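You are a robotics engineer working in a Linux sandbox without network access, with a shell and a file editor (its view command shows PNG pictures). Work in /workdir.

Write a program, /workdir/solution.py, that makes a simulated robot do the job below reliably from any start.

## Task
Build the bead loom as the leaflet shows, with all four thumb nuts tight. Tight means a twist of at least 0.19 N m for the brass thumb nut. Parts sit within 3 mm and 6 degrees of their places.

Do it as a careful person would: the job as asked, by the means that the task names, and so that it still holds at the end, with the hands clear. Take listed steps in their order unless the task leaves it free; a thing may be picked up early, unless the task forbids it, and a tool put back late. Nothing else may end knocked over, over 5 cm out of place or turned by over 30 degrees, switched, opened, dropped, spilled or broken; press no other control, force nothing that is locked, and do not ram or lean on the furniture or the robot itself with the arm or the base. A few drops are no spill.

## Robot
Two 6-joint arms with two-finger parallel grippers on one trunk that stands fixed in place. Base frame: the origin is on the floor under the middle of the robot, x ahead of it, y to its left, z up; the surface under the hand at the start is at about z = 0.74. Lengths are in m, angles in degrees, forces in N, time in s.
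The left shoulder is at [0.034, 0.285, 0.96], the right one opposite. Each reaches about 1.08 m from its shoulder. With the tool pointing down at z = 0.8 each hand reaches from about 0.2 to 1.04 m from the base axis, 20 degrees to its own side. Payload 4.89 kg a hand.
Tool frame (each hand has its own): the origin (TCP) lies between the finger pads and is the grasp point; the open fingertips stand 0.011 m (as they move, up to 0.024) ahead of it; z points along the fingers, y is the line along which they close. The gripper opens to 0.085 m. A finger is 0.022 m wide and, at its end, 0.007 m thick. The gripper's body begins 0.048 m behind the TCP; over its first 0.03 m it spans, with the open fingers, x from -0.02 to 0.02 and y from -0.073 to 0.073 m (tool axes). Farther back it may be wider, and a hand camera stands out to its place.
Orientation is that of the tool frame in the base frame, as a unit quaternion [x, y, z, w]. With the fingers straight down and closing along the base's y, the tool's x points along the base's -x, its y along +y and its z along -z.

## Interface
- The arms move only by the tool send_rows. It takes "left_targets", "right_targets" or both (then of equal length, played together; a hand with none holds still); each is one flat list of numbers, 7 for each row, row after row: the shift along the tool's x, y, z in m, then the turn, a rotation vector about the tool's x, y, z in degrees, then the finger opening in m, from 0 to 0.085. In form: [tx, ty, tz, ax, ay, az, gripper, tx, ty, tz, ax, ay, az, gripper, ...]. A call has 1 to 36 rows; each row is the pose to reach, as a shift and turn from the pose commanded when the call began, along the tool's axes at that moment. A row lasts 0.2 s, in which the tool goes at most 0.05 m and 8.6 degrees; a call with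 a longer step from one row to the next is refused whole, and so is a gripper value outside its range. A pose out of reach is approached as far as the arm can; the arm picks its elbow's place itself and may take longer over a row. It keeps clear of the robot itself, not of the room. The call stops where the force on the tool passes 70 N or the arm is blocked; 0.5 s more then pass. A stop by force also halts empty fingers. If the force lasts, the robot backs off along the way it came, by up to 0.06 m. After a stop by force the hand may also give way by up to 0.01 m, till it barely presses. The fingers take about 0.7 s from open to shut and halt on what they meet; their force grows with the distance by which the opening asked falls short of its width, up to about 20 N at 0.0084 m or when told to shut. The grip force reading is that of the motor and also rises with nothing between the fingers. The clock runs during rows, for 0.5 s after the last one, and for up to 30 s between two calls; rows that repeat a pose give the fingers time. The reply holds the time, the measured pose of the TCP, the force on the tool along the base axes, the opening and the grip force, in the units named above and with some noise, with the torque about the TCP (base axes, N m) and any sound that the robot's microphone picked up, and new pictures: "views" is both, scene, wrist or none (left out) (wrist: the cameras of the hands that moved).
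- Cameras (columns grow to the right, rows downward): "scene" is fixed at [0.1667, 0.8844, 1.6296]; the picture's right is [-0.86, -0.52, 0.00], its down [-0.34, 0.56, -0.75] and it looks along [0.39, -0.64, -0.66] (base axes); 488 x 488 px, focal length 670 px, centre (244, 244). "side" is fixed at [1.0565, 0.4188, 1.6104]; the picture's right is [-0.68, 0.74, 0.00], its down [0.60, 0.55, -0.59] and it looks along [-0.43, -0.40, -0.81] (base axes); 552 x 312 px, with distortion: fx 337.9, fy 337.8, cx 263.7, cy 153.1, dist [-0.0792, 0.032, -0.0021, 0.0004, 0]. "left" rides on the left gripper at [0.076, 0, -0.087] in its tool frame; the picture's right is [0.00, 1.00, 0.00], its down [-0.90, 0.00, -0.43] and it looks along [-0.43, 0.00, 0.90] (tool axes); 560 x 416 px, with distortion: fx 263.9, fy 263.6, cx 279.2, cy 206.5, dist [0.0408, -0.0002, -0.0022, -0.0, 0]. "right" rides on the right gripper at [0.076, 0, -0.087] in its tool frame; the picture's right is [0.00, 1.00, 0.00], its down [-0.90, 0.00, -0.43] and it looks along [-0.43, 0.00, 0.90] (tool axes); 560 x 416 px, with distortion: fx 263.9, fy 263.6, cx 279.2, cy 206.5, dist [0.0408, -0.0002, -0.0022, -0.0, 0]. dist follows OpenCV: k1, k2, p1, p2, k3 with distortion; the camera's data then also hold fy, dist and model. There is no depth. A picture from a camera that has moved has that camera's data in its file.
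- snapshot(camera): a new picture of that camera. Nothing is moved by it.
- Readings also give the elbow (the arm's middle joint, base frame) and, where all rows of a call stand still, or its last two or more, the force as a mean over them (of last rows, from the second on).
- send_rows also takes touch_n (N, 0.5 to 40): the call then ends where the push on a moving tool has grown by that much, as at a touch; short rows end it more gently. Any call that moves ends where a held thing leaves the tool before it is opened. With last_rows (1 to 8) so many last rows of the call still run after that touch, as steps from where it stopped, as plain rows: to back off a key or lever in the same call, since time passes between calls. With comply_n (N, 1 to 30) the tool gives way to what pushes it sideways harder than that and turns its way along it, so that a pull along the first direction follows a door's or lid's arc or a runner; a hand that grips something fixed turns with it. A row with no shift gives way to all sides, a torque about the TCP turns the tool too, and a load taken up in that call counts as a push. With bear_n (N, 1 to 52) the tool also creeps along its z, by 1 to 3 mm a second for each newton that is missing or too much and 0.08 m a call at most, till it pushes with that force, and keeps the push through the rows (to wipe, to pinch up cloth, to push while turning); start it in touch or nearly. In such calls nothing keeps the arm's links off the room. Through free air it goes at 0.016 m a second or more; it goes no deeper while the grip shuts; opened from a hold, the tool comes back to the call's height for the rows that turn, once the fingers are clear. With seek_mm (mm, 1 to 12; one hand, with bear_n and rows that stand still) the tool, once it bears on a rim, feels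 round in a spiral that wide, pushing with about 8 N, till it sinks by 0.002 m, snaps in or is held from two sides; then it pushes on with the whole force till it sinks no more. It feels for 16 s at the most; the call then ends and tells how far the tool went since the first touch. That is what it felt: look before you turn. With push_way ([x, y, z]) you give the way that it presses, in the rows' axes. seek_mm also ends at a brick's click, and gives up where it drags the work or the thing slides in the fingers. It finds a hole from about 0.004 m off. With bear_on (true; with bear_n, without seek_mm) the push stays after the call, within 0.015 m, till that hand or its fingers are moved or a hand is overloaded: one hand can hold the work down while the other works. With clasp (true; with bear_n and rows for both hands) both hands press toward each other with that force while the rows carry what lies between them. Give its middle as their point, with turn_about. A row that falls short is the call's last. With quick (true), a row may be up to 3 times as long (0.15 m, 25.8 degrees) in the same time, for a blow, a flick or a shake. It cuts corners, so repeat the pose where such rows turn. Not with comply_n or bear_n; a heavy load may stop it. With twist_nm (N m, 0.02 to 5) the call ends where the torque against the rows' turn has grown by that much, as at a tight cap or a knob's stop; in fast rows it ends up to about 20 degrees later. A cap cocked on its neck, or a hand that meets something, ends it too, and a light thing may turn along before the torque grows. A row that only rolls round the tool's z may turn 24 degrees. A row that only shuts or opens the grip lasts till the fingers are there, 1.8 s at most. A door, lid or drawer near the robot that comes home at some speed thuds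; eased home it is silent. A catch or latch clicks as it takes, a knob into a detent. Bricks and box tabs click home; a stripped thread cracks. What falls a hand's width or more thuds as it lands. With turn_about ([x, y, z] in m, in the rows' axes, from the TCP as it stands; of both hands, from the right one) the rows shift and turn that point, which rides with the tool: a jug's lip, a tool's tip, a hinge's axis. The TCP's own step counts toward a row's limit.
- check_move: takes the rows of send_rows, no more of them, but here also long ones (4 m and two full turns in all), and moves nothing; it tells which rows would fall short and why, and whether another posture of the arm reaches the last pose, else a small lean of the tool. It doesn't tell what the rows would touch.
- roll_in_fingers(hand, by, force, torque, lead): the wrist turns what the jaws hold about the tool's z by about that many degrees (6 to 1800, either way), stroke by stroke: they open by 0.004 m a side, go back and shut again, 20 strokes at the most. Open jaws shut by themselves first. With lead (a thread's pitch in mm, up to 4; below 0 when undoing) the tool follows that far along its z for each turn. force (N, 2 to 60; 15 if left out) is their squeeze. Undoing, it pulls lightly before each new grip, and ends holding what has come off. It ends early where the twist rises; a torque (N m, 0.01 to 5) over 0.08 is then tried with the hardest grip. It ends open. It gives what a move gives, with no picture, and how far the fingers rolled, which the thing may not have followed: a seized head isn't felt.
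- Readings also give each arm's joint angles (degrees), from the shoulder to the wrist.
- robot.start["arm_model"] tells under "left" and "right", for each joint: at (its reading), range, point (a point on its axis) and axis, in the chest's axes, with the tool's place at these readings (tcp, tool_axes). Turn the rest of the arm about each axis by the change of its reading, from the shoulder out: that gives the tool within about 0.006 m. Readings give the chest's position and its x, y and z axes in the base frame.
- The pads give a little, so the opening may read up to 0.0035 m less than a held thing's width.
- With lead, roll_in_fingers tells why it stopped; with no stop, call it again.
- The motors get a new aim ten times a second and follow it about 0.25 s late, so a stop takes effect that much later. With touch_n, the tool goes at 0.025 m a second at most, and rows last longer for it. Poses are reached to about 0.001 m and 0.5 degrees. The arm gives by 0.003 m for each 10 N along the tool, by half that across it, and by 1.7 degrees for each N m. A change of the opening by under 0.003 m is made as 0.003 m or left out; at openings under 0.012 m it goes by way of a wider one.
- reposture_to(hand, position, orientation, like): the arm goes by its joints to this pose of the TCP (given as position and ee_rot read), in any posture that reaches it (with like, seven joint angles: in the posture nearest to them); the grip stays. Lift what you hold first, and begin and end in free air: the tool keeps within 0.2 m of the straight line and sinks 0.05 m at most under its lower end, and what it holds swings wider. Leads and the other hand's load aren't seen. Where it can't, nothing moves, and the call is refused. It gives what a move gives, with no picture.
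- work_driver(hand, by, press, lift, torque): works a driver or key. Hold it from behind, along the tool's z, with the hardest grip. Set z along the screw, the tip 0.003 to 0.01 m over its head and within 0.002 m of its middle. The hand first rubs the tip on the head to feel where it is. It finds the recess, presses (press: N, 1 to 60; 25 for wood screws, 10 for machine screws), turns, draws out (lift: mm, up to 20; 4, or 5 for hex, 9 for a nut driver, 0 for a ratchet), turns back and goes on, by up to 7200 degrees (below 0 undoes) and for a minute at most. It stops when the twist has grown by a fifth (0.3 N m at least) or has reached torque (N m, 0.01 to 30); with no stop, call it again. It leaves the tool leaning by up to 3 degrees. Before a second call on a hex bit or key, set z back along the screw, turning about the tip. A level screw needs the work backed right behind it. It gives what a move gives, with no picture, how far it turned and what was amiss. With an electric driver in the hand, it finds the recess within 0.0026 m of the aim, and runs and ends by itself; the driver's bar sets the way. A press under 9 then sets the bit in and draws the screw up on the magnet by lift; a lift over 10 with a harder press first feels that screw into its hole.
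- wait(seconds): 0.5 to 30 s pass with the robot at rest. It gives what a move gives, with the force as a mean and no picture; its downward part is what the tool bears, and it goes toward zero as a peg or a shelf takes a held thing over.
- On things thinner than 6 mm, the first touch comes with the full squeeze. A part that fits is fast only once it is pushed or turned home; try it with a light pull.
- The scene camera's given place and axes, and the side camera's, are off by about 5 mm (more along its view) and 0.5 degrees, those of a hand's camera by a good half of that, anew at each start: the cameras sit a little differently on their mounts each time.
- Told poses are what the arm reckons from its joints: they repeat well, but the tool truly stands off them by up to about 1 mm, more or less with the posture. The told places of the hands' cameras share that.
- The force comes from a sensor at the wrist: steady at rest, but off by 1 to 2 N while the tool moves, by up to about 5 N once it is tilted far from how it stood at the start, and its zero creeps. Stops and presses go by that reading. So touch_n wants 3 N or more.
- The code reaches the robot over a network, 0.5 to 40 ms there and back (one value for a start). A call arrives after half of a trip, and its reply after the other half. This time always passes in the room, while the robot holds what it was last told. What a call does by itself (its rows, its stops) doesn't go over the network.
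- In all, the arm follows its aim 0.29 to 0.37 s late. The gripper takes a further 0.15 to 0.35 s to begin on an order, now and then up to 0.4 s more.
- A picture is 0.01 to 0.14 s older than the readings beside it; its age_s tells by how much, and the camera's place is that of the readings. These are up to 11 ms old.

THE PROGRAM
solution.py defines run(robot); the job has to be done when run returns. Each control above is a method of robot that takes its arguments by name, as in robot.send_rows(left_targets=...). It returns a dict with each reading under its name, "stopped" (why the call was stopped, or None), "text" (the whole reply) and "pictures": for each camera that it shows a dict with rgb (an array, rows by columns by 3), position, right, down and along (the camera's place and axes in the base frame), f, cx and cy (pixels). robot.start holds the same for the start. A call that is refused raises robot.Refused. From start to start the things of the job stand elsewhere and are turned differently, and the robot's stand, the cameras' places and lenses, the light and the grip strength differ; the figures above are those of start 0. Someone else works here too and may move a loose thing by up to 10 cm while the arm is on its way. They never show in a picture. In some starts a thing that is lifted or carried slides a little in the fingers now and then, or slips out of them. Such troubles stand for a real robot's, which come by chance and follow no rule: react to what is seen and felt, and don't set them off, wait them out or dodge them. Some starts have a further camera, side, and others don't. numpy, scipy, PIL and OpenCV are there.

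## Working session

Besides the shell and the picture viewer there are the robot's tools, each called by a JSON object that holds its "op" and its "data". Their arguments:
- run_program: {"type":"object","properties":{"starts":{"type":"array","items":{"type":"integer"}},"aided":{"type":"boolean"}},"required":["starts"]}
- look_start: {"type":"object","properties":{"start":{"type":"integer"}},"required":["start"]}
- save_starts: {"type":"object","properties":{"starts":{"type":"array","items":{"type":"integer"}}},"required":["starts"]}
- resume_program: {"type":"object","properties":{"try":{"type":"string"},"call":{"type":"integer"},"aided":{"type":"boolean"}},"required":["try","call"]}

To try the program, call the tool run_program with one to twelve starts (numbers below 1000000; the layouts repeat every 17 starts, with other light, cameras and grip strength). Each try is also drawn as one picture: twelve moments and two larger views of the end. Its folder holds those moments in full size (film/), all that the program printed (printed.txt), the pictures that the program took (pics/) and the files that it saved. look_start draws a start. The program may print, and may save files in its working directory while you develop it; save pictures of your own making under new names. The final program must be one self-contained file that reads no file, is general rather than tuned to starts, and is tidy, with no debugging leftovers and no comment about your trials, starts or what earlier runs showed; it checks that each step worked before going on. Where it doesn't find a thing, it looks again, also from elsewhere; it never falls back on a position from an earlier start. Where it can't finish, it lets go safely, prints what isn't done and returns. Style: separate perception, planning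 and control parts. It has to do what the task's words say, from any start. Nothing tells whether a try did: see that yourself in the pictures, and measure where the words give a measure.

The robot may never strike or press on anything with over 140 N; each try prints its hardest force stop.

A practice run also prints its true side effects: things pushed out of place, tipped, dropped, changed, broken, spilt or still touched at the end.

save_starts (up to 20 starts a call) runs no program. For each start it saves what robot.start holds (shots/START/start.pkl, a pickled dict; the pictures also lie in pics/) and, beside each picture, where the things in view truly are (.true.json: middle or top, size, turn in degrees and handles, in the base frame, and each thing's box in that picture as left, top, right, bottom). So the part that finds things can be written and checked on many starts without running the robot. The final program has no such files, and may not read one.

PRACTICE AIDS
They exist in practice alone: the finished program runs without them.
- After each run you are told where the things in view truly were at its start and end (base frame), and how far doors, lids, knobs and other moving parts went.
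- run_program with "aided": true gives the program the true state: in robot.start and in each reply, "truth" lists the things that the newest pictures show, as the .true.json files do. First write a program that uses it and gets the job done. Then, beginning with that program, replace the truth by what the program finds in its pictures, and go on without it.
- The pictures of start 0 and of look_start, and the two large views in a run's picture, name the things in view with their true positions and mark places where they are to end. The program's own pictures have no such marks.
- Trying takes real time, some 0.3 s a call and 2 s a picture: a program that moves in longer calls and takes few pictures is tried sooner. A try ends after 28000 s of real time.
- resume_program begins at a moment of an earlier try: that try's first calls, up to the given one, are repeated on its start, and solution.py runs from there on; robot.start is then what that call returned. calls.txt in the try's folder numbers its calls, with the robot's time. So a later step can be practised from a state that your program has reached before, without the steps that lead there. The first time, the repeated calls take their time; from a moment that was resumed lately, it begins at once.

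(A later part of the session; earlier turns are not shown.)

```bash
cd /workdir && cat src/30_search.py src/35_world.py
```

```text
# ============================================================================ perception: finding things

TABLE_GUESS = 740.0
WORK_AREA = ((340, -720), (1000, 720))
EDGE_BINS = 12


class Grid:
    """A box of space cut into cells, and what some views show at each cell."""

    def __init__(self, views, low, high, step):
        self.views, self.low, self.step = views, np.array(low, float), step
        axes = [np.arange(a, b + step / 2, step) for a, b in zip(low, high)]
        points = np.stack(np.meshgrid(*axes, indexing='ij'), -1)
        self.pixels = [np.array([view.project(slab).astype(np.float32) for slab in points]) for view in views]
        self.seen = [sample(view.clear, pixels) for view, pixels in zip(views, self.pixels)]
        self.witnesses = sum(self.seen)

    def material(self, name, explained=()):
        """How much each cell looks like a material, leaving out what the views show of some known things."""
        total = witnesses = 0
        for view, pixels in zip(self.views, self.pixels):
            usable = view.clear * view.beside(explained)
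            total, witnesses = total + sample(view.material(name) * usable, pixels), witnesses + sample(usable, pixels)
        return total / np.maximum(witnesses, 1.5 if explained else 1.0)

    def edge_directions(self):
        """For a flat grid: how clearly an edge runs near each cell, for each direction of its normal."""
        total = np.zeros(self.witnesses.shape[:2] + (EDGE_BINS,), np.float32)
        for view, pixels, seen in zip(self.views, self.pixels, self.seen):
            flat = sample(view.smooth, pixels[:, :, 0])
            slope_x, slope_y = np.gradient(flat, axis=(0, 1))
            usable = cv2.erode(seen[:, :, 0], np.ones((5, 5), np.uint8))
            for k in range(EDGE_BINS):
                cos, sin = math.cos(k * np.pi / EDGE_BINS), math.sin(k * np.pi / EDGE_BINS)
                across = np.linalg.norm(cos * slope_x + sin * slope_y, axis=2)
                along = np.linalg.norm(sin * slope_x - cos * slope_y, axis=2)
                total[..., k] += cv2.dilate(ramp(across - 2.5 * along, 1, 12) * usable, np.ones((3, 3), np.uint8))
        return total / np.maximum(self.witnesses, 1)


def best_matches(evidence, templates, count, apart):
    """Slides templates over evidence[x, y, layer] and returns the best (score, cell, template index).

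    A template is (cell offsets, weights, the layers that its middle may take). Of these, the low ones are favoured.
    """
    margin = max(np.abs(offsets).max() for offsets, _, _ in templates)
    padded = np.pad(evidence.astype(np.float32).transpose(2, 0, 1), margin)
    width, depth = evidence.shape[:2]
    best, which, layer = np.full((width, depth), -1.0), np.zeros((width, depth), int), np.zeros((width, depth), int)
    for index, (offsets, weights, layers) in enumerate(templates):
        score = np.zeros((len(layers), width, depth), np.float32)
        score -= 0.015 * np.clip(np.arange(len(layers)) - 2, 0, 5)[:, None, None]
        for (x, y, z), weight in zip(offsets + margin, np.float32(weights)):
            score += weight * padded[z + layers[0]:z + layers[-1] + 1, x:x + width, y:y + depth]
        better = score.max(0) > best
        best[better], which[better], layer[better] = score.max(0)[better], index, score.argmax(0)[better] + layers[0]
    peaks = np.argwhere((best == ndimage.maximum_filter(best, 2 * apart + 1)) & (best > 0))
    found = [(best[x, y], np.array([x, y, layer[x, y]]), which[x, y]) for x, y in peaks]
    return sorted(found, key=lambda match: -match[0])[:count]


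def thinned(rows, count):
    return rows[np.random.default_rng(0).permutation(len(rows))[:count]]


def flat_candidates(shape, height, views, table, count):
    """Likely poses of a large level thing, from its edges at a height above the table."""
    grid = Grid(views, (*WORK_AREA[0], table + height), (*WORK_AREA[1], table + height), 2.0)
    evidence = cv2.GaussianBlur(grid.edge_directions(), (0, 0), 1.0)[::2, ::2]
    rows = thinned(shape.fixed_edges, 90)
    yaws, templates = np.arange(0, 180, 2.5), []
    for yaw in yaws:
        points, tangents = rows[:, :3] @ turn(Z, yaw).T, rows[:, 3:6] @ turn(Z, yaw).T
        bins = np.round((np.arctan2(tangents[:, 1], tangents[:, 0]) / np.pi + 0.5) * EDGE_BINS) % EDGE_BINS
        templates.append((np.c_[np.round(points[:, :2] / 4), bins].astype(int), np.full(len(rows), 1 / len(rows)), [0]))
    return [(score, Thing(shape, pose((*(grid.low[:2] + 4 * cell[:2]), table), turn(Z, yaws[index]))))
            for score, cell, index in best_matches(evidence, templates, count, 10)]


def find_leaflet(views, table):
    """The leaning leaflet, as a white sheet with no white in front of it or beside it."""
    grid = Grid(views, (500, -600, table), (1250, 600, table + 260), 10.0)
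    along = np.linspace(-195, 195, 14)
    sheet = [(0, y, z) for y in along for z in (12, 40, 90)]
    round_it = [(-15, y, 8) for y in along] * 2 + [(0, y, z) for y in (-230, 230) for z in (5, 15, 25, 35)] * 2
    weights = np.r_[np.full(len(sheet), 1 / len(sheet)), np.full(len(round_it), -1 / len(round_it))]
    rotations = [turn(Z, yaw) @ turn(Y, LEAFLET_LEAN) for yaw in range(-45, 46, 3)]
    templates = [(np.round(np.array(sheet + round_it) @ rotation.T / 10).astype(int), weights, [0])
                 for rotation in rotations]
    for score, cell, index in best_matches(grid.material('paper') - 0.5 * (grid.witnesses > 0), templates, 1, 5):
        if score > 0.5:
            return Thing(LEAFLET, pose(grid.low + 10 * cell, rotations[index]))
    return None


def resting_rotations(shape):
    """The ways in which a part may lie, as far as a coarse look tells them apart."""
    if shape is NUT:
        return [np.eye(3)] + [turn(Z, yaw) @ turn(X, 90) for yaw in range(0, 180, 30)]
    if shape in BARS:
        return [turn(Z, yaw) @ turn(X, 90 + pitch) for yaw in range(0, 180, 6) for pitch in (0, -9, 9, -18, 18)]
    rolls = (0, 90) if shape in (CHEEK, DISH) else (0,)
    return [turn(Z, yaw) @ turn(X, roll) for yaw in np.arange(0, 180, 7.5) for roll in rolls]


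def look_alikes(shape):
    """Changes of a part's pose that change its outline little."""
    if shape in BARS:
        return [pose(shift * Z) for shift in (0, -5, 5)] + [pose(rotation=turn(X, pitch)) for pitch in (-8, 8, -16, 16)]
    if shape is NUT:
        turns = [np.eye(3), turn(X, 180)] + [turn(Z, yaw) @ turn(X, 35) for yaw in range(0, 360, 60)]
    else:
        turns = [turn(Y if shape is CHEEK else X, angle) for angle in (0, 180, 90, -90)[:2 if shape is DISH else 4]]
    return [pose(rotation=rotation) for rotation in turns]


@functools.cache
def part_templates(shape, step, highest):
    """For each resting rotation: cells that show the part's colour, and cells round it that don't."""
    templates, reach = [], math.ceil((shape.radius + 8) / step)
    cells = np.stack(np.meshgrid(*[np.arange(-reach, reach + 1)] * 3), -1).reshape(-1, 3)
    for rotation in resting_rotations(shape):
        heights = shape.corners @ rotation[2]
        near = cells[(cells[:, 2] * step >= heights.min()) & (cells[:, 2] * step <= heights.max())]
        near = near[shape.distance(near * step @ rotation) < 12]
        distance = np.min([solid.distance(near * step @ rotation) for solid in shape.coloured], axis=0)
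        inside = thinned(near[distance < -0.5], 40)
        beside = (near[:, 2] >= np.median(inside[:, 2])) & (near[:, 2] <= inside[:, 2].max())
        outside = thinned(near[beside & (distance > 3) & (distance < (30 if shape is ROLLER else 8))], 40)
        weights = np.r_[np.full(len(inside), 1 / len(inside)), np.full(len(outside), -1 / len(outside))]
        layers = range(round(-heights.min() / step), round((highest - heights.min()) / step) + 1)
        templates.append((np.vstack([inside, outside]), weights, layers))
    return templates


def part_candidates(grid, shape, highest, known):
    """Likely poses of a kind of part whose underside is at most so high above the grid's floor."""
    rotations = resting_rotations(shape)
    explained = [thing for thing in known if thing.shape is LEAFLET or thing.shape.material == shape.material]
    matches = best_matches(grid.material(shape.material, explained), part_templates(shape, grid.step, highest), 24, 3)
    return [(score, Thing(shape, pose(grid.low + grid.step * cell, rotations[index])))
            for score, cell, index in matches if score > 0.4]


def clearance(points, things, least=25.0):
    """The least distance from some points to some things, as far as it is under a limit."""
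    along = np.ascontiguousarray(points.T)
    for thing in things:
        corners, margin = place(thing.pose, thing.shape.corners), max(least, 0)
        near = (along > corners.min(0)[:, None] - margin) & (along < corners.max(0)[:, None] + margin)
        if near.all(0).any():
            least = min(least, thing.distance(points[near.all(0)]).min())
    return least


def overlap(thing, others, depth=2.5):
    """The share of a thing that would lie deeper than this inside others."""
    points = place(thing.pose, core_points(thing.shape))
    return max([(other.distance(points) < -depth).mean() for other in others], default=0.0)


def sunk(part, others):
    """How deep the part's corners would lie inside others."""
    return -clearance(place(part.pose, part.shape.corners), others, 0)


def lowered(part, others):
    """The pose, moved down as far as the part stays free of others, or up till it is."""
    heights = np.arange(-19.5, 9, 1.5)
    free = [overlap(Thing(part.shape, lifted(part.pose, height)), others, -0.5) < 0.03 for height in heights]
    return lifted(part.pose, heights[np.argmax(free)] if any(free) else 0)


def drop_height(part, others, slack=3.5):
    """How far the part would sink before it rests on something; below zero where it sits a little too deep."""
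    shells = [place(part.pose, solid.shell) for solid in part.shape.solids]
    undersides = np.vstack([shell[shell[:, 2] < shell[:, 2].min() + 0.5] for shell in shells])
    least = np.inf
    for other in others:
        if np.linalg.norm((other.position - part.position)[:2]) < other.shape.radius + part.shape.radius:
            starts = place(inverse(other.pose), undersides + slack * Z)
            for solid in other.shape.solids:
                enter, leave = solid.span(starts, -other.pose[2:3, :3])
                least = enter[(enter > 0) & (leave > enter)].min(initial=least)
    return least - slack


@functools.cache
def core_points(shape):
    return thinned(shape.filling(3.0), 150)


def shows_colour(part, views, others):
    """Whether the views have a part's colour where they would show it. A roller has none of its own."""
    points, values = place(part.pose, core_points(part.shape)), []
    for view in views:
        pixels = view.project(points[~hidden(points, view.eye, [view.hand, *others])])
        values += list(sample(view.material(part.shape.material), pixels))
    return part.shape is ROLLER or sum(values) > 0.3 * len(values)


def levelled(part):
    """The nearest pose in which the part lies level."""
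    axes = part.pose[:3, :3].T
    if part.shape in BARS or part.shape is NUT and abs(axes[2, 2]) < 0.5:
        tilted, straight = axes[2], axes[2] * (1, 1, 0)
    else:
        tilted = axes[2 if part.shape is NUT else np.abs(axes[:, 2]).argmax()]
        straight = Z * np.sign(tilted[2])
    return pose(part.position, align(tilted, straight) @ axes.T)


def spun_level(part):
    """The same pose; a round part that does not stand upright is spun so that its x is level."""
    axis = part.pose[:3, 2]
    if part.shape not in (NUT, *BARS) or abs(axis[2]) > 0.9999:
        return part.pose
    across = unit(np.cross(Z, axis))
    return pose(part.position, np.c_[across, np.cross(axis, across), axis])


def settled(guess, views, others):
    """The part fitted in the attitude that the views bear out best; level, upright and resting where in doubt."""
    starts = [Thing(guess.shape, guess.pose @ change) for change in look_alikes(guess.shape)]
    trials = []
    for start in [guess.pose] + [lowered(start, others) for start in starts]:
        free = Thing(guess.shape, start)
        trials.append((fit(free, views, others, FREE), free, 1.0))
        level = Thing(guess.shape, levelled(free))
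        if gap_between(level.pose, free.pose)[1] < 15:
            trials.append((fit(level, views, others, UPRIGHT, (2, 1.5)), level, 1.1))
            drop = drop_height(level, others)
            if abs(drop) < 3:
                rested = Thing(guess.shape, lifted(level.pose, -drop))
                trials.append((fit(rested, views, others, FLAT, (2, 1.5)), rested, 1.3))

    def merit(trial):
        match, part, favour = trial
        part.pose = spun_level(part)
        favour *= (1.1 if part.tilt < 45 else 1) * (1 - 0.25 * ramp(drop_height(part, others), 2, 4))
        favour *= 1 if part.shape in BARS else 1 - 0.7 * ramp(sunk(part, others), 2, 4)
        return match.evidence * favour * (1 - overlap(part, others, 1.5))

    return max(trials, key=merit)[:2]


def detect_parts(views, spot, radius, table, wanted, known, expected, highest):
    """Loose parts round a spot: at most wanted[shape] of each kind, none of them inside a known thing.

    Where parts are expected is tried first. Guesses that take up the same room compete.
    """
    grid = Grid(views, (*(spot[:2] - radius), table), (*(spot[:2] + radius), table + highest + 48), 3.0)
    found = []
    for shape, count in wanted.items():
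        shares, merits = {}, {}
        guesses = [(0.6, part) for part in expected if part.shape is shape]
        for score, guess in guesses + part_candidates(grid, shape, highest, known + found):
            rivals = [part for part in merits if overlap(guess, [part]) > 0.1]
            if any(shares[rival] > 0.65 for rival in rivals):
                continue
            others = known + found + [part for part in merits if part not in rivals]
            match, part = settled(guess, views, others)
            if (match.share > max([0.4 if shape is SPRING else 0.5] + [shares[rival] for rival in rivals])
                    and score + match.share > 1.1 and overlap(part, others) < 0.15 and sunk(part, others) < 6
                    and gap_between(guess.pose, part.pose)[0] < 22):
                merits = {other: merit for other, merit in merits.items() if other not in rivals}
                shares[part], merits[part] = match.share, score + 2 * match.share
        found += sorted(merits, key=merits.get, reverse=True)[:count]
    return found


# ============================================================================ perception: what is where

SIDES = {'left': 1, 'right': -1}


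class World:
    """Everything that has been seen, and which seats of the loom are filled."""

    def __init__(self):
        self.table, self.table_ends = TABLE_GUESS, dict.fromkeys(SIDES, 560.0)
        self.base = self.leaflet = None
        self.trays, self.loose, self.filled = [], [], []
        self.mat, self.failures = np.zeros((0, 3)), []

    def seated(self, seat):
        return Thing(seat.shape, self.base.pose @ seat.pose)

    def open_seats(self):
        return [seat for seat in SEATS if seat not in self.filled]

    def things(self, *but):
        known = [self.base, self.leaflet, *self.trays, *self.loose]
        known += [self.seated(seat) for seat in self.filled if seat not in but]
        return [thing for thing in known if thing is not None and thing not in but]

    def obstacles(self, *but):
        return self.things(*but) + [Thing(TABLE, pose(self.table * Z))]

    def missing(self):
        """How many parts of each kind are neither in the loom nor known to lie somewhere."""
        needed = collections.Counter(seat.shape for seat in self.open_seats())
        return needed - collections.Counter(part.shape for part in self.loose)

    def misgiving(self, tool):
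        """A cost for bringing the hand down where that has failed before."""
        return 5 * sum(np.linalg.norm((tool - failed)[:2, 3]) < 4 and gap_between(tool, failed)[1] < 12
                       for failed in self.failures)

    def map_table(self, views):
        """Finds the leaflet, the trays, the bare mat and the table's ends from above."""
        self.leaflet = find_leaflet(views, self.table) or self.leaflet
        trays = flat_candidates(PLAIN_TRAY, TRAY_RIM, views, self.table, 2)
        self.trays = [tray for score, tray in trays if score > 0.6]
        grid = Grid(views, (WORK_AREA[0][0], -900, self.table), (WORK_AREA[1][0], 900, self.table), 5.0)
        inland = ndimage.distance_transform_edt(grid.material('mat') > 0.5, grid.step)
        self.mat = grid.low + 3 * grid.step * np.argwhere(inland[::3, ::3] > 30)
        across = grid.low[1] + grid.step * np.flatnonzero((grid.material('table') > 0.5).sum(0) > 15)
        self.table_ends = {side: (sign * across).max(initial=500.0) for side, sign in SIDES.items()}

    def measure_tray(self, tray, views):
        """Fits a tray and tells whether, and at which end, it has cradles for the bars."""
        trials = [Thing(PLAIN_TRAY, tray.pose @ pose((x, y, 0))) for x, y in itertools.product((-4, 0, 4), repeat=2)]
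        tray.pose = max(trials, key=lambda trial: fit(trial, views, (), FLAT, (4, 2, 1.5)).share).pose
        ways = [Thing(BAR_TRAY, tray.pose @ pose(rotation=turn(Z, yaw))) for yaw in (0, 180)]
        evidence = [Match(way, views).evidence for way in ways]
        if np.ptp(evidence) > 0.15 * (Match(ways[0], views).shown - Match(tray, views).shown):
            tray.shape, tray.pose = BAR_TRAY, ways[np.argmax(evidence)].pose

    def track_base(self, views, others=()):
        """Follows small shifts of the base. Returns False where it is no longer there."""
        trial = Thing(BASE, self.base.pose)
        if fit(trial, views, self.things(self.base) + list(others), FLAT, (6, 3, 2, 1.5)).share < 0.45:
            return False
        self.base.pose = pose((*trial.position[:2], self.table), turn(Z, heading(trial.pose[:3, 0])))
        return True

    def update_parts(self, views, spot, radius):
        """Replaces what was known of the loose parts round a spot by what the views show."""
        expected = [part for part in self.loose + self.fallen_into_seats(views)
                    if np.linalg.norm((part.position - spot)[:2]) < radius - 45]
        self.loose = [part for part in self.loose if part not in expected]
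        highest = STUD_TOP if self.base.distance([spot])[0] < radius / 2 else 26
        self.loose += detect_parts(views, spot, radius, self.table, self.missing(), self.obstacles(), expected, highest)

    def fallen_into_seats(self, views):
        """Parts of the kind that comes next, lying in those open seats where the views suggest one."""
        shape = self.open_seats()[0].shape
        guesses = [Thing(shape, lifted(self.seated(seat).pose, 1)) for seat in self.open_seats()
                   if seat.shape is shape or seat.shape in BARS and shape in BARS]
        return [guess for guess in guesses if shows_colour(guess, views, self.things())]

    def still_there(self, part, view, earlier_views):
        """Whether a new view shows a loose part where it was; if so, it sharpens the part's pose."""
        others, trial = self.things(part), Thing(part.shape, part.pose)
        fit(trial, earlier_views + [view], others, looseness((2, 2, 0.05), (0.02, 0.02, 2)), (3, 2))
        if Match(trial, [view], others).share < (0.18 if shows_colour(trial, [view], others) else 0.3):
            return False
        part.pose = trial.pose
        return True

    def misplacement(self, seat, part):
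        """How far a part is off a seat: sideways and upward in millimetres, and in degrees."""
        home = self.seated(seat).pose
        axes = [2] if seat.shape in (NUT, *BARS) else [0, 2]
        angles = [angle_between(home[:3, axis], part.pose[:3, axis]) for axis in axes]
        if seat.shape is not NUT:
            angles[0] = abs(wrap(angles[0], 180))
        shift = part.position - home[:3, 3]
        return np.linalg.norm(shift[:2]), shift[2], max(angles)

    def is_home(self, seat, views):
        """Whether the views show a part well in a seat, rather than riding on its rim."""
        home, others = self.seated(seat).pose, self.things(seat)
        starts = [home, lifted(home, 5)]
        if seat.shape in BARS:
            starts += [lifted(home, 6) @ pose(4 * end * Z, turn(X, -pitch * end))
                       for end, pitch in itertools.product((-1, 1), (6, 11))]
        else:
            starts.append(home @ pose((5 if seat.shape is KEEPER else 0) * Z, turn(X, 180)))
        parts = [Thing(seat.shape, start) for start in starts]
        match, part = max(((fit(part, views, others, looseness((1, 1, 3), 2)), part) for part in parts),
                          key=lambda trial: trial[0].evidence)
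        aside, above, angle = self.misplacement(seat, part)
        return (match.share > 0.4 and aside < 2.5 and abs(above) < seat.leeway and angle < 5
                and shows_colour(part, views, others))

    def part_in(self, seat):
        """The loose part, if any, that is in a seat after all; a nut need only be on its stud."""
        limits = (6, 10, 30) if seat.shape is NUT else (2.5, seat.leeway - 0.8, 4)
        return next((part for part in self.loose if part.shape is seat.shape
                     and np.less(self.misplacement(seat, part), limits).all()), None)

    def doubtful_seats(self, views):
        """The filled seats whose parts the views should show, but don't."""
        matches = {seat: Match(self.seated(seat), views, self.things(seat)) for seat in self.filled}
        return [seat for seat, match in matches.items() if match.shown > 60 and match.share < 0.2]


def held_pose(load, view):
    """Where a view shows a held part, in the tool frame, and whether that is plainly not where it was."""
    before = Match(Thing(load.shape, view.tool @ load.pose), [view])
    trials = []
    for x, z, pitch in itertools.product((0, -3, 3), (0, 4, 9), (0, -10, 10)):
        part = Thing(load.shape, view.tool @ pose((x, 0, z), turn(Y, pitch)) @ load.pose)
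        match = fit(part, [view], (), BETWEEN_PADS, (6, 3, 2, 1.5), view.tool[:3, :3])
        trials.append((match.evidence * (0.88 if x else 1), match.share, inverse(view.tool) @ part.pose))
        if before.share > 0.8 * trials[0][1] > 0.35:
            return trials[-1][2], False
    _, share, seen = max(trials, key=lambda trial: trial[0])
    return seen, share > 0.45 and before.share < 0.7 * share
```

```bash
cd /workdir && cat src/60_build.py
```

```text
# ============================================================================ control: the job

ATTEMPTS_PER_SEAT = 18
TOUCH = 5.0
SQUEEZE = 14.0  # closing by this much gives the full force, and keeps empty fingertips from swinging far forward
NEAR, FAR = (205, 120), (330, 210)  # how far from a spot the camera stands, and how far round it parts are sought
VIEW_YAWS = ((-100, 0, 100), (-70, 25, 120), (-120, -25, 70))  # after each setback it looks from other sides
PECKS = [np.zeros(3)] + [radius * turn(Z, angle) @ X for radius, first in ((1.5, 0), (2.8, 30))
                         for angle in range(first, 360, 60)]
SNUG, TIGHT_ENOUGH, TIGHT = 0.12, 0.215, 0.26  # twists in N m
THREAD_PITCH, NUT_OPENING, NUT_REACH = 1.0, 36.0, fingertip(24) - 4


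class Builder:
    def __init__(self, robot):
        self.robot, self.world = robot, World()
        self.arms = {side: Arm(robot, side) for side in SIDES}
        self.calibrated, self.surveyed = set(), False
        self.close_views, self.leads, self.twists = [], [], {}
        self.view_yaws = collections.deque(VIEW_YAWS)

    # ------------------------------------------------------------------------ getting about

    def use(self, side):
        """Parks the other arm and returns this one."""
        for other in self.arms.values():
            if other.side != side and gap_between(other.tool, parking(other.side))[0] > 20:
                self.travel(other, parking(other.side))
        return self.arms[side]

    def travel(self, arm, goal, look=False):
        """Moves over everything to a goal, feeling its way on the last stretch down."""
        way = route(self.world, arm.side, arm.aim, goal, arm.load)
        low = way[-1][2, 3] > goal[2, 3] + 1
        if arm.move(*way, rest=1, look=look and not low) and low:
            arm.move(goal, step=5, rest=1, look=look, touch_n=TOUCH)
        distance, angle = gap_between(arm.tool, goal)
        if arm.stopped or distance > 5 or angle > 4:
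            self.world.failures.append(goal)
            raise Setback(f'the {arm.side} hand did not arrive', arm.tool[:3, 3])

    # ------------------------------------------------------------------------ looking

    def look_from(self, arm, tools, opening=FULLY_OPEN):
        if arm.load is None and arm.asked_opening != opening:
            arm.move(carrying(arm.aim, self.world.table))
            arm.grip(opening)
        views = []
        for tool in tools:
            self.travel(arm, tool, look=True)
            views.append(arm.view)
        return views

    def look_at(self, arm, spot, distance):
        yaws = sorted(self.view_yaws[0], reverse=yaw_of(arm.tool) > 0)
        tools = viewpoints(self.world, arm.side, spot, distance, yaws)
        if not tools:
            raise Setback(f'the {arm.side} hand finds no place to look from')
        return self.look_from(arm, tools)

    def overview(self, places):
        views = []
        for side, sign in SIDES.items():
            tools = [pulled_in(self.world, side, pose((x, sign * y, 1100), facing(0))) for x, y in places]
            views += self.look_from(self.use(side), tools)
        return views

    def survey(self):
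        """Finds the base, the leaflet, the trays and the parts that lie in and round the trays."""
        world, views = self.world, []
        for places in (((520, 240), (720, 240)), ((620, 40), (620, 440))):
            views += self.overview(places)
            world.map_table(views)
            if any(self.measure_base(base) for score, base in flat_candidates(BASE, BASE_TOP, views, world.table, 3)
                   if score > 0.35):
                break
        else:
            raise Setback('the base is not to be seen')
        world.map_table(views)
        for tray in sorted(world.trays, key=lambda tray: tray.position[1]):
            views = self.look_at(self.use(nearer_side(tray.position)), tray.position + 15 * Z, FAR[0])
            world.measure_tray(tray, views)
            world.update_parts(views, tray.position, FAR[1])
        self.surveyed = True

    def measure_base(self, base):
        """Checks and measures the base. Each camera is calibrated on it once, and the arms are made to agree."""
        world = self.world
        if world.base is not None and base.pose[:3, 0] @ world.base.pose[:3, 0] < 0:
            base.pose = base.pose @ pose(rotation=turn(Z, 180))
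        world.base = base
        for side in [side for side in SIDES if side not in self.calibrated] or [nearer_side(base.position)]:
            arm = self.use(side)
            tools = viewpoints(world, side, base.position + BASE_TOP * Z, 225, (-70, 70, 0))
            if not tools:
                return False
            views = self.look_from(arm, tools[:-1]) + self.look_from(arm, tools[-1:], 35)
            if side in self.calibrated:
                return fit(base, views, world.things(base), FLAT, (9, 6, 3, 2, 1.5)).share > 0.55
            seen = Thing(BASE, base.pose)
            if calibrate(arm.camera, views, seen).share < 0.65:
                arm.camera.error = np.eye(4)
                return False
            balance_colours(arm.camera, views, seen)
            if not self.calibrated:
                world.table = seen.position[2]
                base.pose = pose(seen.position, turn(Z, heading(seen.pose[:3, 0])))
            elif gap_between(base.pose, seen.pose)[0] < 5:
                arm.shift_frame(base.position - seen.position)
            else:
                self.calibrated.clear()
                return False
            self.calibrated.add(side)
        return True

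    def track_base(self, views, others):
        if not self.world.track_base(views, others):
            self.surveyed = False
            raise Setback('the base has moved')

    def inspect(self, side, spot, scale):
        """Looks at a spot from three sides and takes in what lies there."""
        spot = np.r_[spot[:2], self.world.table + 15]
        self.close_views = self.look_at(self.use(side), spot, scale[0])
        self.world.update_parts(self.close_views, spot, scale[1])

    def search(self, shape):
        """Looks for a part: where something last went amiss, round the trays, all over the loom, then everywhere."""
        world = self.world
        looks = [(spot, FAR) for spot in self.leads[::-1] + [thing.position for thing in (*world.trays, world.base)]]
        looks += [(place(world.base.pose, along * X), NEAR) for along in (-105, 0, 105)]
        looks += [(np.array([x, y, world.table]), FAR) for y in (0, -290, 290, -580, 580) for x in (500, 800)]
        self.leads = []
        for spot, scale in looks:
            if any(part.shape is shape for part in world.loose):
                return
            self.inspect(nearer_side(spot), spot, scale)
        if not any(part.shape is shape for part in world.loose):
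            raise Setback(f'no {shape.name} is to be seen')

    def plan(self, seat):
        """The next move toward filling a seat, from a close look at the part; None if the part is in the seat."""
        world = self.world
        if not any(part.shape is seat.shape for part in world.loose):
            self.search(seat.shape)
        if world.part_in(seat):
            return None
        parts = [part for part in world.loose if part.shape is seat.shape]
        move = choose_move(world, parts, seat)
        spot = (move.part if move else parts[0]).position
        self.inspect(move.side if move else nearer_side(spot), spot, NEAR)
        if world.part_in(seat):
            return None
        if move is None or move.part.shape is seat.shape:
            parts = [part for part in world.loose if np.linalg.norm((part.position - spot)[:2]) < 65]
        else:
            parts = world.loose
        move = choose_move(world, [part for part in parts if part.shape is seat.shape], seat)
        if move is None:
            raise Setback(f'there is no {seat.shape.name} to take where one was seen', spot)
        return move

    def check_seat(self, seat):
        """Looks at a seat from three sides. Returns whether its part is home, and the views."""
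        part = self.world.seated(seat)
        views = self.look_at(self.use(self.handy_side(part.position)), part.position, NEAR[0])
        self.track_base(views, [part])
        return self.world.is_home(seat, views), views

    def handy_side(self, spot):
        """The side whose hand is at a spot already, or else the nearer one."""
        return next((side for side, arm in self.arms.items() if np.linalg.norm(arm.tool[:3, 3] - spot) < 150),
                    nearer_side(spot))

    # ------------------------------------------------------------------------ taking and leaving parts

    def pick(self, arm, grasp):
        world, part, up = self.world, grasp.part, way_out(grasp.tool)
        back = grasp.way_back(world.obstacles(part))[1]
        arm.grip(grasp.opening)
        self.travel(arm, shifted(grasp.tool, back + 38 * up), look=True)
        if not world.still_there(part, arm.view, self.close_views):
            world.failures.append(grasp.tool)
            raise Setback(f'the {part.shape.name} has moved', part.position)
        arm.move(*(shifted(grasp.tool, shift) for shift in (back + 25 * up, back, 0 * up)),
                 step=4, rest=1, touch_n=TOUCH)
        if gap_between(arm.tool, grasp.tool)[0] < 2.5:
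            arm.grip(grasp.width - SQUEEZE if grasp.width > 30 else 0, look=True)
        if not -3.5 < arm.opening - grasp.width < 1.9:
            world.failures.append(grasp.tool)
            self.let_go(arm, grasp.opening, back)
            raise Setback(f'the fingers did not close on the {part.shape.name}', part.position)
        world.loose.remove(part)
        middle = place(inverse(arm.tool), part.position) * (1, 0, 1) + grasp.hold[1, 3] * Y
        arm.grasp, arm.load = grasp, Thing(part.shape, pose(middle, grasp.hold[:3, :3]))
        arm.load_as_seen = Thing(part.shape, held_pose(arm.load, arm.view)[0])
        arm.move(shifted(arm.aim, back), shifted(arm.aim, back + 20 * Z), step=5)

    def roll_along(self, arm, stroke):
        """Rolls a bar with the fingertips."""
        arm.grip(ROLLING_OPENING)
        self.travel(arm, lifted(stroke.start, 12))
        if not (arm.move(stroke.start, step=2, rest=1, touch_n=3 * TOUCH)
                and arm.move(stroke.end, step=2.5, touch_n=3 * TOUCH)):
            self.world.failures.append(stroke.start)
        arm.move(lifted(arm.aim, 20), step=4)

    def follow_slide(self, arm):
        """Takes from the latest picture how the held part has slid in the fingers."""
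        seen, slid = held_pose(arm.load_as_seen, arm.view)
        if slid:
            arm.load.pose = seen @ inverse(arm.load_as_seen.pose) @ arm.load.pose
            arm.load_as_seen.pose = seen

    @staticmethod
    def let_go(arm, opening, back=0 * Z):
        arm.grip(opening)
        arm.load = None
        arm.move(shifted(arm.aim, back), shifted(arm.aim, back + 25 * way_out(arm.aim)), step=6)

    def set_down(self, arm, target):
        self.travel(arm, lifted(target, 20) @ inverse(arm.load.pose), look=True)
        self.follow_slide(arm)
        arm.move(lifted(target, 12) @ inverse(arm.load.pose), lifted(target, -6) @ inverse(arm.load.pose),
                 step=2, touch_n=3.5)
        self.world.loose.append(Thing(arm.load.shape, target))
        self.let_go(arm, arm.grasp.opening)

    def line_up(self, arm, seat):
        """From a picture over the seat: measures base and load anew, and returns the part's target pose."""
        self.follow_slide(arm)
        self.track_base([arm.view], [Thing(arm.load.shape, arm.tool @ arm.load.pose)])
        target = min(seat_targets(self.world, arm.side, seat, arm.load.pose),
                     key=lambda way: gap_between(arm.tool, way @ inverse(arm.load.pose))[1])
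        end = target @ inverse(arm.load.pose)
        if lean_of(end) > 25 or arm.grasp.cost_at(end, self.world.obstacles()) > 20:
            raise Setback(f'the {seat.shape.name} has slid too far in the fingers')
        return target

    def insert(self, arm, seat, target):
        """Lowers the held part into its seat by touch, a nut to the start of the thread. Returns its height there."""

        def at(height, aside=(0, 0, 0), yaw=0.0):
            return pose(target[:3, 3] + aside + height * Z, turn(Z, yaw) @ target[:3, :3]) @ inverse(arm.load.pose)

        def height_now():
            return place(arm.tool, arm.load.position)[2] - target[2, 3]

        entered = min(seat.entry - 2, 8.5)
        self.travel(arm, at(seat.entry + 14), look=True)
        for aside in PECKS:
            target = self.line_up(arm, seat)
            arm.move(at(seat.entry + 5, aside), step=3, rest=1, touch_n=TOUCH)
            arm.move(at(seat.entry - 4, aside), at(-4, aside), step=2.5, touch_n=TOUCH)
            if entered < height_now() < seat.entry - 3:
                arm.move(at(-4, aside), step=2.5, touch_n=2 * TOUCH)
            for swing in (1.5, 3.0):
                if 1 < height_now() < 7 and seat.shape is not NUT:
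                    wiggle = [at(max(height_now() - 5, -1.5), aside, yaw) for yaw in (0, swing, 0, -swing, 0)]
                    arm.move(*wiggle, step=2, turn_step=1, rest=2)
            if height_now() < entered:
                return height_now()
            arm.move(at(seat.entry + 8, aside), step=8, rest=1, look=True)
        raise Setback(f'the {seat.shape.name} does not go into its place', target[:3, 3])

    # ------------------------------------------------------------------------ nuts

    def screw_down(self, arm, seat, height):
        """Turns a nut that is on its stud down, stroke by stroke. Returns the highest twist that it bore."""
        axis = self.world.seated(seat).position
        first, last = stroke_yaws(arm.side, axis)

        def grip_pose():
            return pose(axis + (max(height, 0) + NUT_REACH) * Z, facing(first))

        arm.grip(NUT_OPENING)
        if arm.load is None:
            self.travel(arm, grip_pose())
        arm.load, snug, zeros, twists = None, False, [], [0.0]
        for _ in range(18):
            arm.move(grip_pose(), step=3, rest=2)
            zeros.append(arm.twist)
            arm.grip(0)
            if not 21.5 < arm.opening < 26.5:
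                break
            if snug:
                twists.append(self.tighten(arm, np.mean(zeros)))
                snug = twists[-1] > SNUG / 2
            else:
                snug = not arm.roll(first - last, 20 if height > 1 else 10, THREAD_PITCH, twist_nm=SNUG)
            height -= THREAD_PITCH * (first - yaw_of(arm.tool)) / 360
            if max(twists) > TIGHT_ENOUGH or sum(twist > SNUG for twist in twists) > 3:
                break
            arm.grip(NUT_OPENING)
            arm.roll(yaw_of(arm.aim) - first, 20)
        self.let_go(arm, NUT_OPENING)
        return max(twists)

    @staticmethod
    def tighten(arm, zero):
        """Turns on in small steps till the nut bears the wanted twist. Returns the highest mean of two readings."""
        readings, peak = [0.0], 0.0
        while len(readings) < (30 if peak > SNUG / 2 else 8) and peak <= TIGHT and arm.roll(4, 4, rest=1):
            readings.append(arm.twist - zero)
            peak = max(peak, np.mean(readings[-2:]))
        return peak

    # ------------------------------------------------------------------------ the whole job

    def advance(self, seat):
        """Makes one move toward filling a seat, and checks its outcome."""
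        world, move = self.world, self.plan(seat)
        if isinstance(move, Stroke):
            self.roll_along(self.use(move.side), move)
            return
        if move is None:
            part = world.part_in(seat)
            world.loose.remove(part)
            arm, height = self.use(nearer_side(part.position)), world.misplacement(seat, part)[1]
        else:
            arm = self.use(move.side)
            self.pick(arm, move.grasp)
            if move.seat is None:
                self.set_down(arm, move.target)
                return
            height = self.insert(arm, seat, move.target)
        spot = world.seated(seat).position
        self.leads.append(spot)
        if seat.shape is NUT:
            self.twists[seat] = self.screw_down(arm, seat, height)
            if self.twists[seat] < TIGHT_ENOUGH:
                raise Setback('the nut is not tight', spot)
        if arm.load is not None:
            self.let_go(arm, arm.grasp.opening)
        home, views = self.check_seat(seat)
        if not home:
            raise Setback(f'the {seat.shape.name} is not home', spot)
        world.filled.append(seat)
        self.leads.pop()
        for other in world.doubtful_seats(views):
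            if not self.check_seat(other)[0]:
                world.filled.remove(other)
                raise Setback(f'a {other.shape.name} has left its place', world.seated(other).position)

    def recover(self, spot):
        """Frees the hands, and looks at what may have changed."""
        for arm in self.arms.values():
            if arm.slipped:
                self.let_go(arm, arm.grasp.opening)
        if not self.surveyed:
            self.survey()
        for arm in self.arms.values():
            if arm.load is not None:
                self.put_aside(self.use(arm.side))
        if spot is not None:
            self.leads.append(spot)
            self.inspect(nearer_side(spot), spot, FAR)
            if self.world.missing():
                self.inspect(nearer_side(spot), spot, NEAR)

    def put_aside(self, arm):
        """Rests the held part on the mat."""
        world, part = self.world, Thing(arm.load.shape, arm.tool @ arm.load.pose)
        for _, target in sorted(mat_targets(arm.load, free_spots(world, part, [arm.side])), key=lambda way: way[0]):
            end = target @ inverse(arm.load.pose)
            if workable(world, arm.side, end, arm.load) and not world.misgiving(end) \
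                    and arm.grasp.cost_at(end, world.obstacles()) < 20:
                self.set_down(arm, target)
                return
        self.lower_and_let_go(arm)

    def lower_and_let_go(self, arm):
        arm.move(lifted(arm.aim, self.world.table - arm.aim[2, 3]), step=4, touch_n=TOUCH)
        self.leads.append(arm.tool[:3, 3])
        self.let_go(arm, arm.grasp.opening)

    def build(self):
        attempts, spot = collections.Counter(), None
        while seats := self.world.open_seats():
            attempts[seats[0]] += 1
            if attempts[seats[0]] > ATTEMPTS_PER_SEAT:
                return
            try:
                self.recover(spot)
                spot = None
                self.advance(seats[0])
            except (Setback, self.robot.Refused, ValueError) as trouble:  # ValueError: views that bear no fit
                print(f'Trying again: {trouble}.')
                spot = getattr(trouble, 'spot', None)
                self.surveyed &= attempts[seats[0]] % 5 > 0
                self.view_yaws.rotate()

    def withdraw(self):
        for arm in self.arms.values():
            try:
                if arm.load is not None:
                    self.lower_and_let_go(arm)
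                self.travel(arm, parking(arm.side))
            except (Setback, self.robot.Refused) as trouble:
                print(f'The {arm.side} hand is not parked: {trouble}.')


def run(robot):
    builder = Builder(robot)
    builder.build()
    builder.withdraw()
    undone = collections.Counter(seat.shape.name for seat in builder.world.open_seats())
    if undone:
        print(f"Not done: {', '.join(f'{count} x {name}' for name, count in undone.items())}.")
    else:
        print(f"The loom is built; its nuts bore {', '.join(f'{twist:.2f}' for twist in builder.twists.values())} N m.")
```

```bash
cd /workdir && cat tmp/rp.py tmp/w1.py tmp/w2.py; cat dev/log.py; ls runs | tail -30
```

```text
exec(open('/workdir/tmp/common.py').read())
import os
class Rep:
    """Redoes the survey of a run from its pictures."""
    def __init__(s,run,parts=True):
        s.run=run; s.F=[f[:-5] for f in sorted(os.listdir(f'/workdir/runs/{run}/pics')) if f.endswith('.json') and not f.startswith('000') and 'true' not in f]
        s.F.sort(key=lambda f:int(f.split('_')[0])); s.cams={k:Camera() for k in SIDES}; w=s.w=World()
        over=[s.view(i) for i in range(4)]; w.map_table(over)
        s.cand=flat_candidates(BASE,BASE_TOP,over,w.table,3); base=w.base=s.cand[0][1]; s.cal={}; s.shares=[]
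        for i,side in ((4,'left'),(7,'right')):
            V=s.cal[side]=[s.view(i),s.view(i+1),s.view(i+2,35)]; seen=Thing(BASE,base.pose); s.shares.append(calibrate(s.cams[side],V,seen).share); balance_colours(s.cams[side],V,seen)
            if side=='left': w.table=seen.position[2]; base.pose=pose(seen.position,turn(Z,heading(seen.pose[:3,0])))
            else: s.cams[side].bias=base.position-seen.position
        w.map_table(over); s.over=over; s.tv=[]
        for j,tray in enumerate(sorted(w.trays,key=lambda t:t.position[1])):
            V=[s.view(10+3*j+i) for i in range(3)]; w.measure_tray(tray,V); s.tv.append((tray,V))
            if parts: w.update_parts(V,tray.position,FAR[1])
    def view(s,i,op=85.0):
        f=s.F[i] if isinstance(i,int) else next(f for f in s.F if int(f.split('_')[0])==int(i))
        p=json.load(open(f'/workdir/runs/{s.run}/pics/{f}.json')); p['rgb']=cv2.imread(f'/workdir/runs/{s.run}/pics/{f}.png')[:,:,::-1].copy()
        v=View(p,s.cams[f.split('_')[1]],op); v.side=f.split('_')[1]; return v
exec(open('/workdir/tmp/rp.py').read())
run,name,ids=sys.argv[1],sys.argv[2],sys.argv[3].split(',')
r=Rep(run); print(run,[round(c[0],2) for c in r.cand],r.shares,{k:c.cast for k,c in r.cams.items()},'missing',[k.name for k in r.w.missing().elements()])
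ims=[]
for i in ids:
    v=r.view(i); ims.append(np.vstack([v.rgb[:,:,::-1],np.dstack([(v.material(name)*255).astype(np.uint8)]*3)]))
cv2.imwrite(f'tmp/m_{run}.png',np.hstack(ims))
exec(open('/workdir/tmp/rp.py').read())
for run in sys.argv[1:]:
    r=Rep(run,False)
    pickle.dump(dict(cams={k:(c.error,c.bias) for k,c in r.cams.items()}),open(f'tmp/cal_{run}.pkl','wb'))
    for side,V in r.cal.items():
        base=r.w.base; along=np.linspace(-140,140,29); out=[]
        for across,z in (((-20,-10,0,10,20),BASE_TOP),((-90,-80,80,90),0)):
            P=place(base.pose,[(x,y,z) for x in along for y in across]); T=[];C=[]
            for v in V:
                px=v.project(P); ok=(sample(v.clear,px)>.99)&~hidden(P,v.eye,[base]); T.append(sample(v.tint,px[ok])[:,:2]); C.append(sample(v.smooth,px[ok]))
            T=np.vstack(T);C=np.vstack(C); out+=[np.median(T,0),np.median(C,0).round(),round(float((C.max(1)>248).mean()),2)]
        v=V[0]; fin=(v.clear<.5)&(v.smooth[...,1]>20)&(v.smooth[...,1]<70); fin[:300]=0
        print(run[-7:],side[0],*out,'w-m',out[0]-out[3],'fing',np.median(v.tint[fin][:,:2],0),flush=True)


# ---- development wrapper (never part of the final program)
import pickle, resource, time, traceback
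np.set_printoptions(precision=1, suppress=True, linewidth=200)
_F = open('log.txt', 'w'); _S = dict(b=None, T=None, t=0, n=0); _R = open('rec.pkl', 'wb')
_TN = {'cheek': 'loom cheek', 'keeper': 'axle keeper', 'dish': 'bead dish', 'spring bar': 'spring bar', 'roller': 'warp roller', 'nut': 'brass thumb nut'}
def L(*a): print(f"[{_S['t']:5.0f} #{_S['n']}]", *a, file=_F, flush=True)
def _truth(name, near):
    T = [x for x in (_S['T'] or []) if x['name'] == _TN.get(name, name)]
    if not T: return None
    return min(T, key=lambda x: np.linalg.norm(np.array(x['centre']) * 1000 - near))
def _err(thing):
    x = _truth(thing.shape.name, thing.position)
    return '' if x is None else f"truth-est {np.array(x['centre']) * 1000 - thing.position} yaw {x['yaw']} tilt {x['tilt']}"
def _keep(tag, views, **k):
    pickle.dump((tag, _S['n'], [(v.side, {**v.picture, 'rgb': cv2.imencode('.png', v.rgb)[1]}, v.opening, v.camera.error.copy(), v.camera.bias.copy(), v.camera.cast.copy()) for v in views], _S['T'], k), _R); _R.flush()
def _wrap(cls, name):
    def deco(f):
        old = getattr(cls, name); setattr(cls, name, lambda self, *a, **k: f(old, self, *a, **k))
    return deco
@_wrap(Arm, 'take_in')
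def _(old, self, reply, asked=None):
    self.reply, self.force = reply, np.array(reply[self.side + '_wrist_force']); old(self, reply, asked)
@_wrap(Arm, 'send')
def _(old, self, poses, opening=None, look=False, **o):
    old(self, poses, opening, look, **o); r = self.reply; _S['t'] = r['time_s']; _S['n'] += 1
    if self.view is not None: self.view.side, self.view.picture = self.side, r['pictures'][self.side]
    if r.get('truth') and self.view is not None: _S['T'] = r['truth']
    _S['g'] = max(_S.get('g', 0), r[self.side + '_grasp_force'])
    for line in r['text'].split('\n'):
        if 'sound' in line.lower() or 'heard' in line.lower(): L(' SOUND', line[:150])
    if self.stopped or _S.get('v'):
        w = _S['b'].world; p = place(self.tool, self.load.position) if self.load else self.tool[:3, 3]
        L('   .' if _S.get('v') else ' stop', place(inverse(w.base.pose), p) if w.base else p, f'yaw {yaw_of(self.tool):.1f} F', self.force, f'Tz {self.twist} w {self.opening:.1f}', (self.stopped or '').split(':', 1)[-1][:50])
def _state(w):
    return dict(table=w.table, base=w.base and w.base.pose.copy(), leaf=w.leaflet and w.leaflet.pose, trays=[(t.shape is BAR_TRAY, t.pose.copy()) for t in w.trays], mat=w.mat, ends=dict(w.table_ends),
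                loose=[(p.shape.name, p.pose.copy()) for p in w.loose], filled=[SEATS.index(s) for s in w.filled])
@_wrap(Builder, 'survey')
def _(old, self):
    old(self); w = self.world
    L('survey', w.base.position, f'{heading(w.base.pose[:3, 0]):.1f}', 'bias', self.arms['right'].camera.bias, 'trays', len(w.trays), 'ends', *w.table_ends.values(), 'missing', [k.name for k in w.missing().elements()])
@_wrap(World, 'update_parts')
def _(old, self, views, spot, radius):
    before = _state(self); t = time.time(); old(self, views, spot, radius); _keep('inspect', views, spot=spot, radius=radius, before=before, after=_state(self))
    L(' inspect', spot[:2], radius, 'missing', [k.name for k in self.missing().elements()], f'{time.time() - t:.0f}s', *[f'| {p.shape.name} {p.position} tilt {p.tilt:.0f}' for p in self.loose if p.tilt > 25 and np.linalg.norm((p.position - spot)[:2]) < radius])
@_wrap(Builder, 'plan')
def _(old, self, seat):
    m = old(self, seat)
    if m is None: L('PLAN', SEATS.index(seat), 'in seat already'); return m
    if isinstance(m, Stroke): L(f'PLAN {SEATS.index(seat)} ROLL {m.side} cost {m.cost:.1f} start', m.start[:3, 3] - m.part.position, 'way', m.end[:3, 3] - m.start[:3, 3], 'at', m.part.position, _err(m.part)); return m
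    g = m.grasp
    L(f'PLAN {SEATS.index(seat)} {g.part.shape.name} {m.side} {"seat" if m.seat else "mat"} cost {m.cost:.1f} lean {g.lean} w {g.width:.0f} open {g.opening:.0f} yaw {yaw_of(g.tool):.0f} tilt {g.part.tilt:.0f}->{Thing(g.part.shape, m.target).tilt:.0f} endlean {lean_of(m.target @ inverse(g.hold)):.0f} at', g.part.position, _err(g.part)); return m
@_wrap(World, 'still_there')
def _(old, self, part, view, earlier):
    p0 = part.pose.copy(); r = old(self, part, view, earlier); _keep('hover', [view], part=(part.shape.name, p0), ok=r, state=_state(self))
    L(' hover', r, part.position - p0[:3, 3], f'{Match(part, [view], self.things(part)).share:.2f}'); return r
_held = held_pose
def held_pose(load, view):
    H, slid = _held(load, view); d = pose_twist(H @ inverse(load.pose)); _keep('held', [view], load=(load.shape.name, load.pose.copy()))
    L(' held', 'SLID' if slid else '', H[:3, 3] - load.position, f'pitch {math.degrees(d[4]):.1f}', '%.2f->%.2f' % tuple(Match(Thing(load.shape, view.tool @ p), [view]).share for p in (load.pose, H)), f'w {view.opening:.1f}', _err(Thing(load.shape, view.tool @ load.pose))); return H, slid
@_wrap(World, 'track_base')
def _(old, self, views, others=()):
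    p0 = self.base.pose.copy(); r = old(self, views, others); d = gap_between(p0, self.base.pose)
    if not r or d[0] > .5 or d[1] > .3: L(' track', r, len(views), self.base.position - p0[:3, 3], f'{d[1]:.2f}', f'{Match(self.base, views, self.things(self.base) + list(others)).share:.2f}')
    if not r: _keep('track', views, state=_state(self))
    return r
@_wrap(Builder, 'insert')
def _(old, self, arm, seat, target):
    _S['v'] = 1; n = _S['n']
    try: h = old(self, arm, seat, target)
    finally: _S['v'] = 0
    L(f' inserted {h:.1f} in {_S["n"] - n} calls'); return h
@_wrap(Builder, 'roll_along')
def _(old, self, arm, stroke):
    _S['v'] = 1
    try: old(self, arm, stroke)
    finally: _S['v'] = 0
@_wrap(Builder, 'screw_down')
def _(old, self, arm, seat, height):
    _S['v'] = 1; n = _S['n']
    try: t = old(self, arm, seat, height)
    finally: _S['v'] = 0
    L(f' twist {t:.3f} in {_S["n"] - n} calls, grip', _S['g']); _S['g'] = 0; return t
@_wrap(World, 'is_home')
def _(old, self, seat, views):
    r = old(self, seat, views); _keep('seated', views, seat=SEATS.index(seat), state=_state(self))
    part = self.seated(seat); share = fit(part, views, self.things(seat), looseness((1, 1, 3), 2), (5, 3, 2, 1.5)).share
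    L(' SEATED', SEATS.index(seat), r, f'{share:.2f}', np.array(self.misplacement(seat, part)), _err(self.seated(seat))); return r
@_wrap(World, 'doubtful_seats')
def _(old, self, views):
    r = old(self, views)
    if r: L(' DOUBT', [SEATS.index(s) for s in r])
    return r
_init = Setback.__init__
def _sb(self, reason, spot=None): _init(self, reason, spot); L('SETBACK', reason, spot)
Setback.__init__ = _sb
def run(robot):
    b = _S['b'] = Builder(robot); t = time.time()
    try: _setup(b) if '_setup' in globals() else None; b.build(); b.withdraw()
    except Exception: L(traceback.format_exc()); raise
    finally:
        L('END', len(b.world.filled), f'real {time.time() - t:.0f}s cpu {time.process_time():.0f}s mem {resource.getrusage(0).ru_maxrss // 1000}MB')
018_start7
018_start8
019_start17
019_start18
019_start19
019_start20
019_start23
019_start24
019_start26
019_start27
019_start30
019_start32
020_start0
020_start10
020_start9
021_start26
022_start24
023_start26
024_start24
025_start26
026_start34
026_start35
026_start36
026_start37
026_start38
026_start39
026_start40
026_start41
026_start42
026_start43
```

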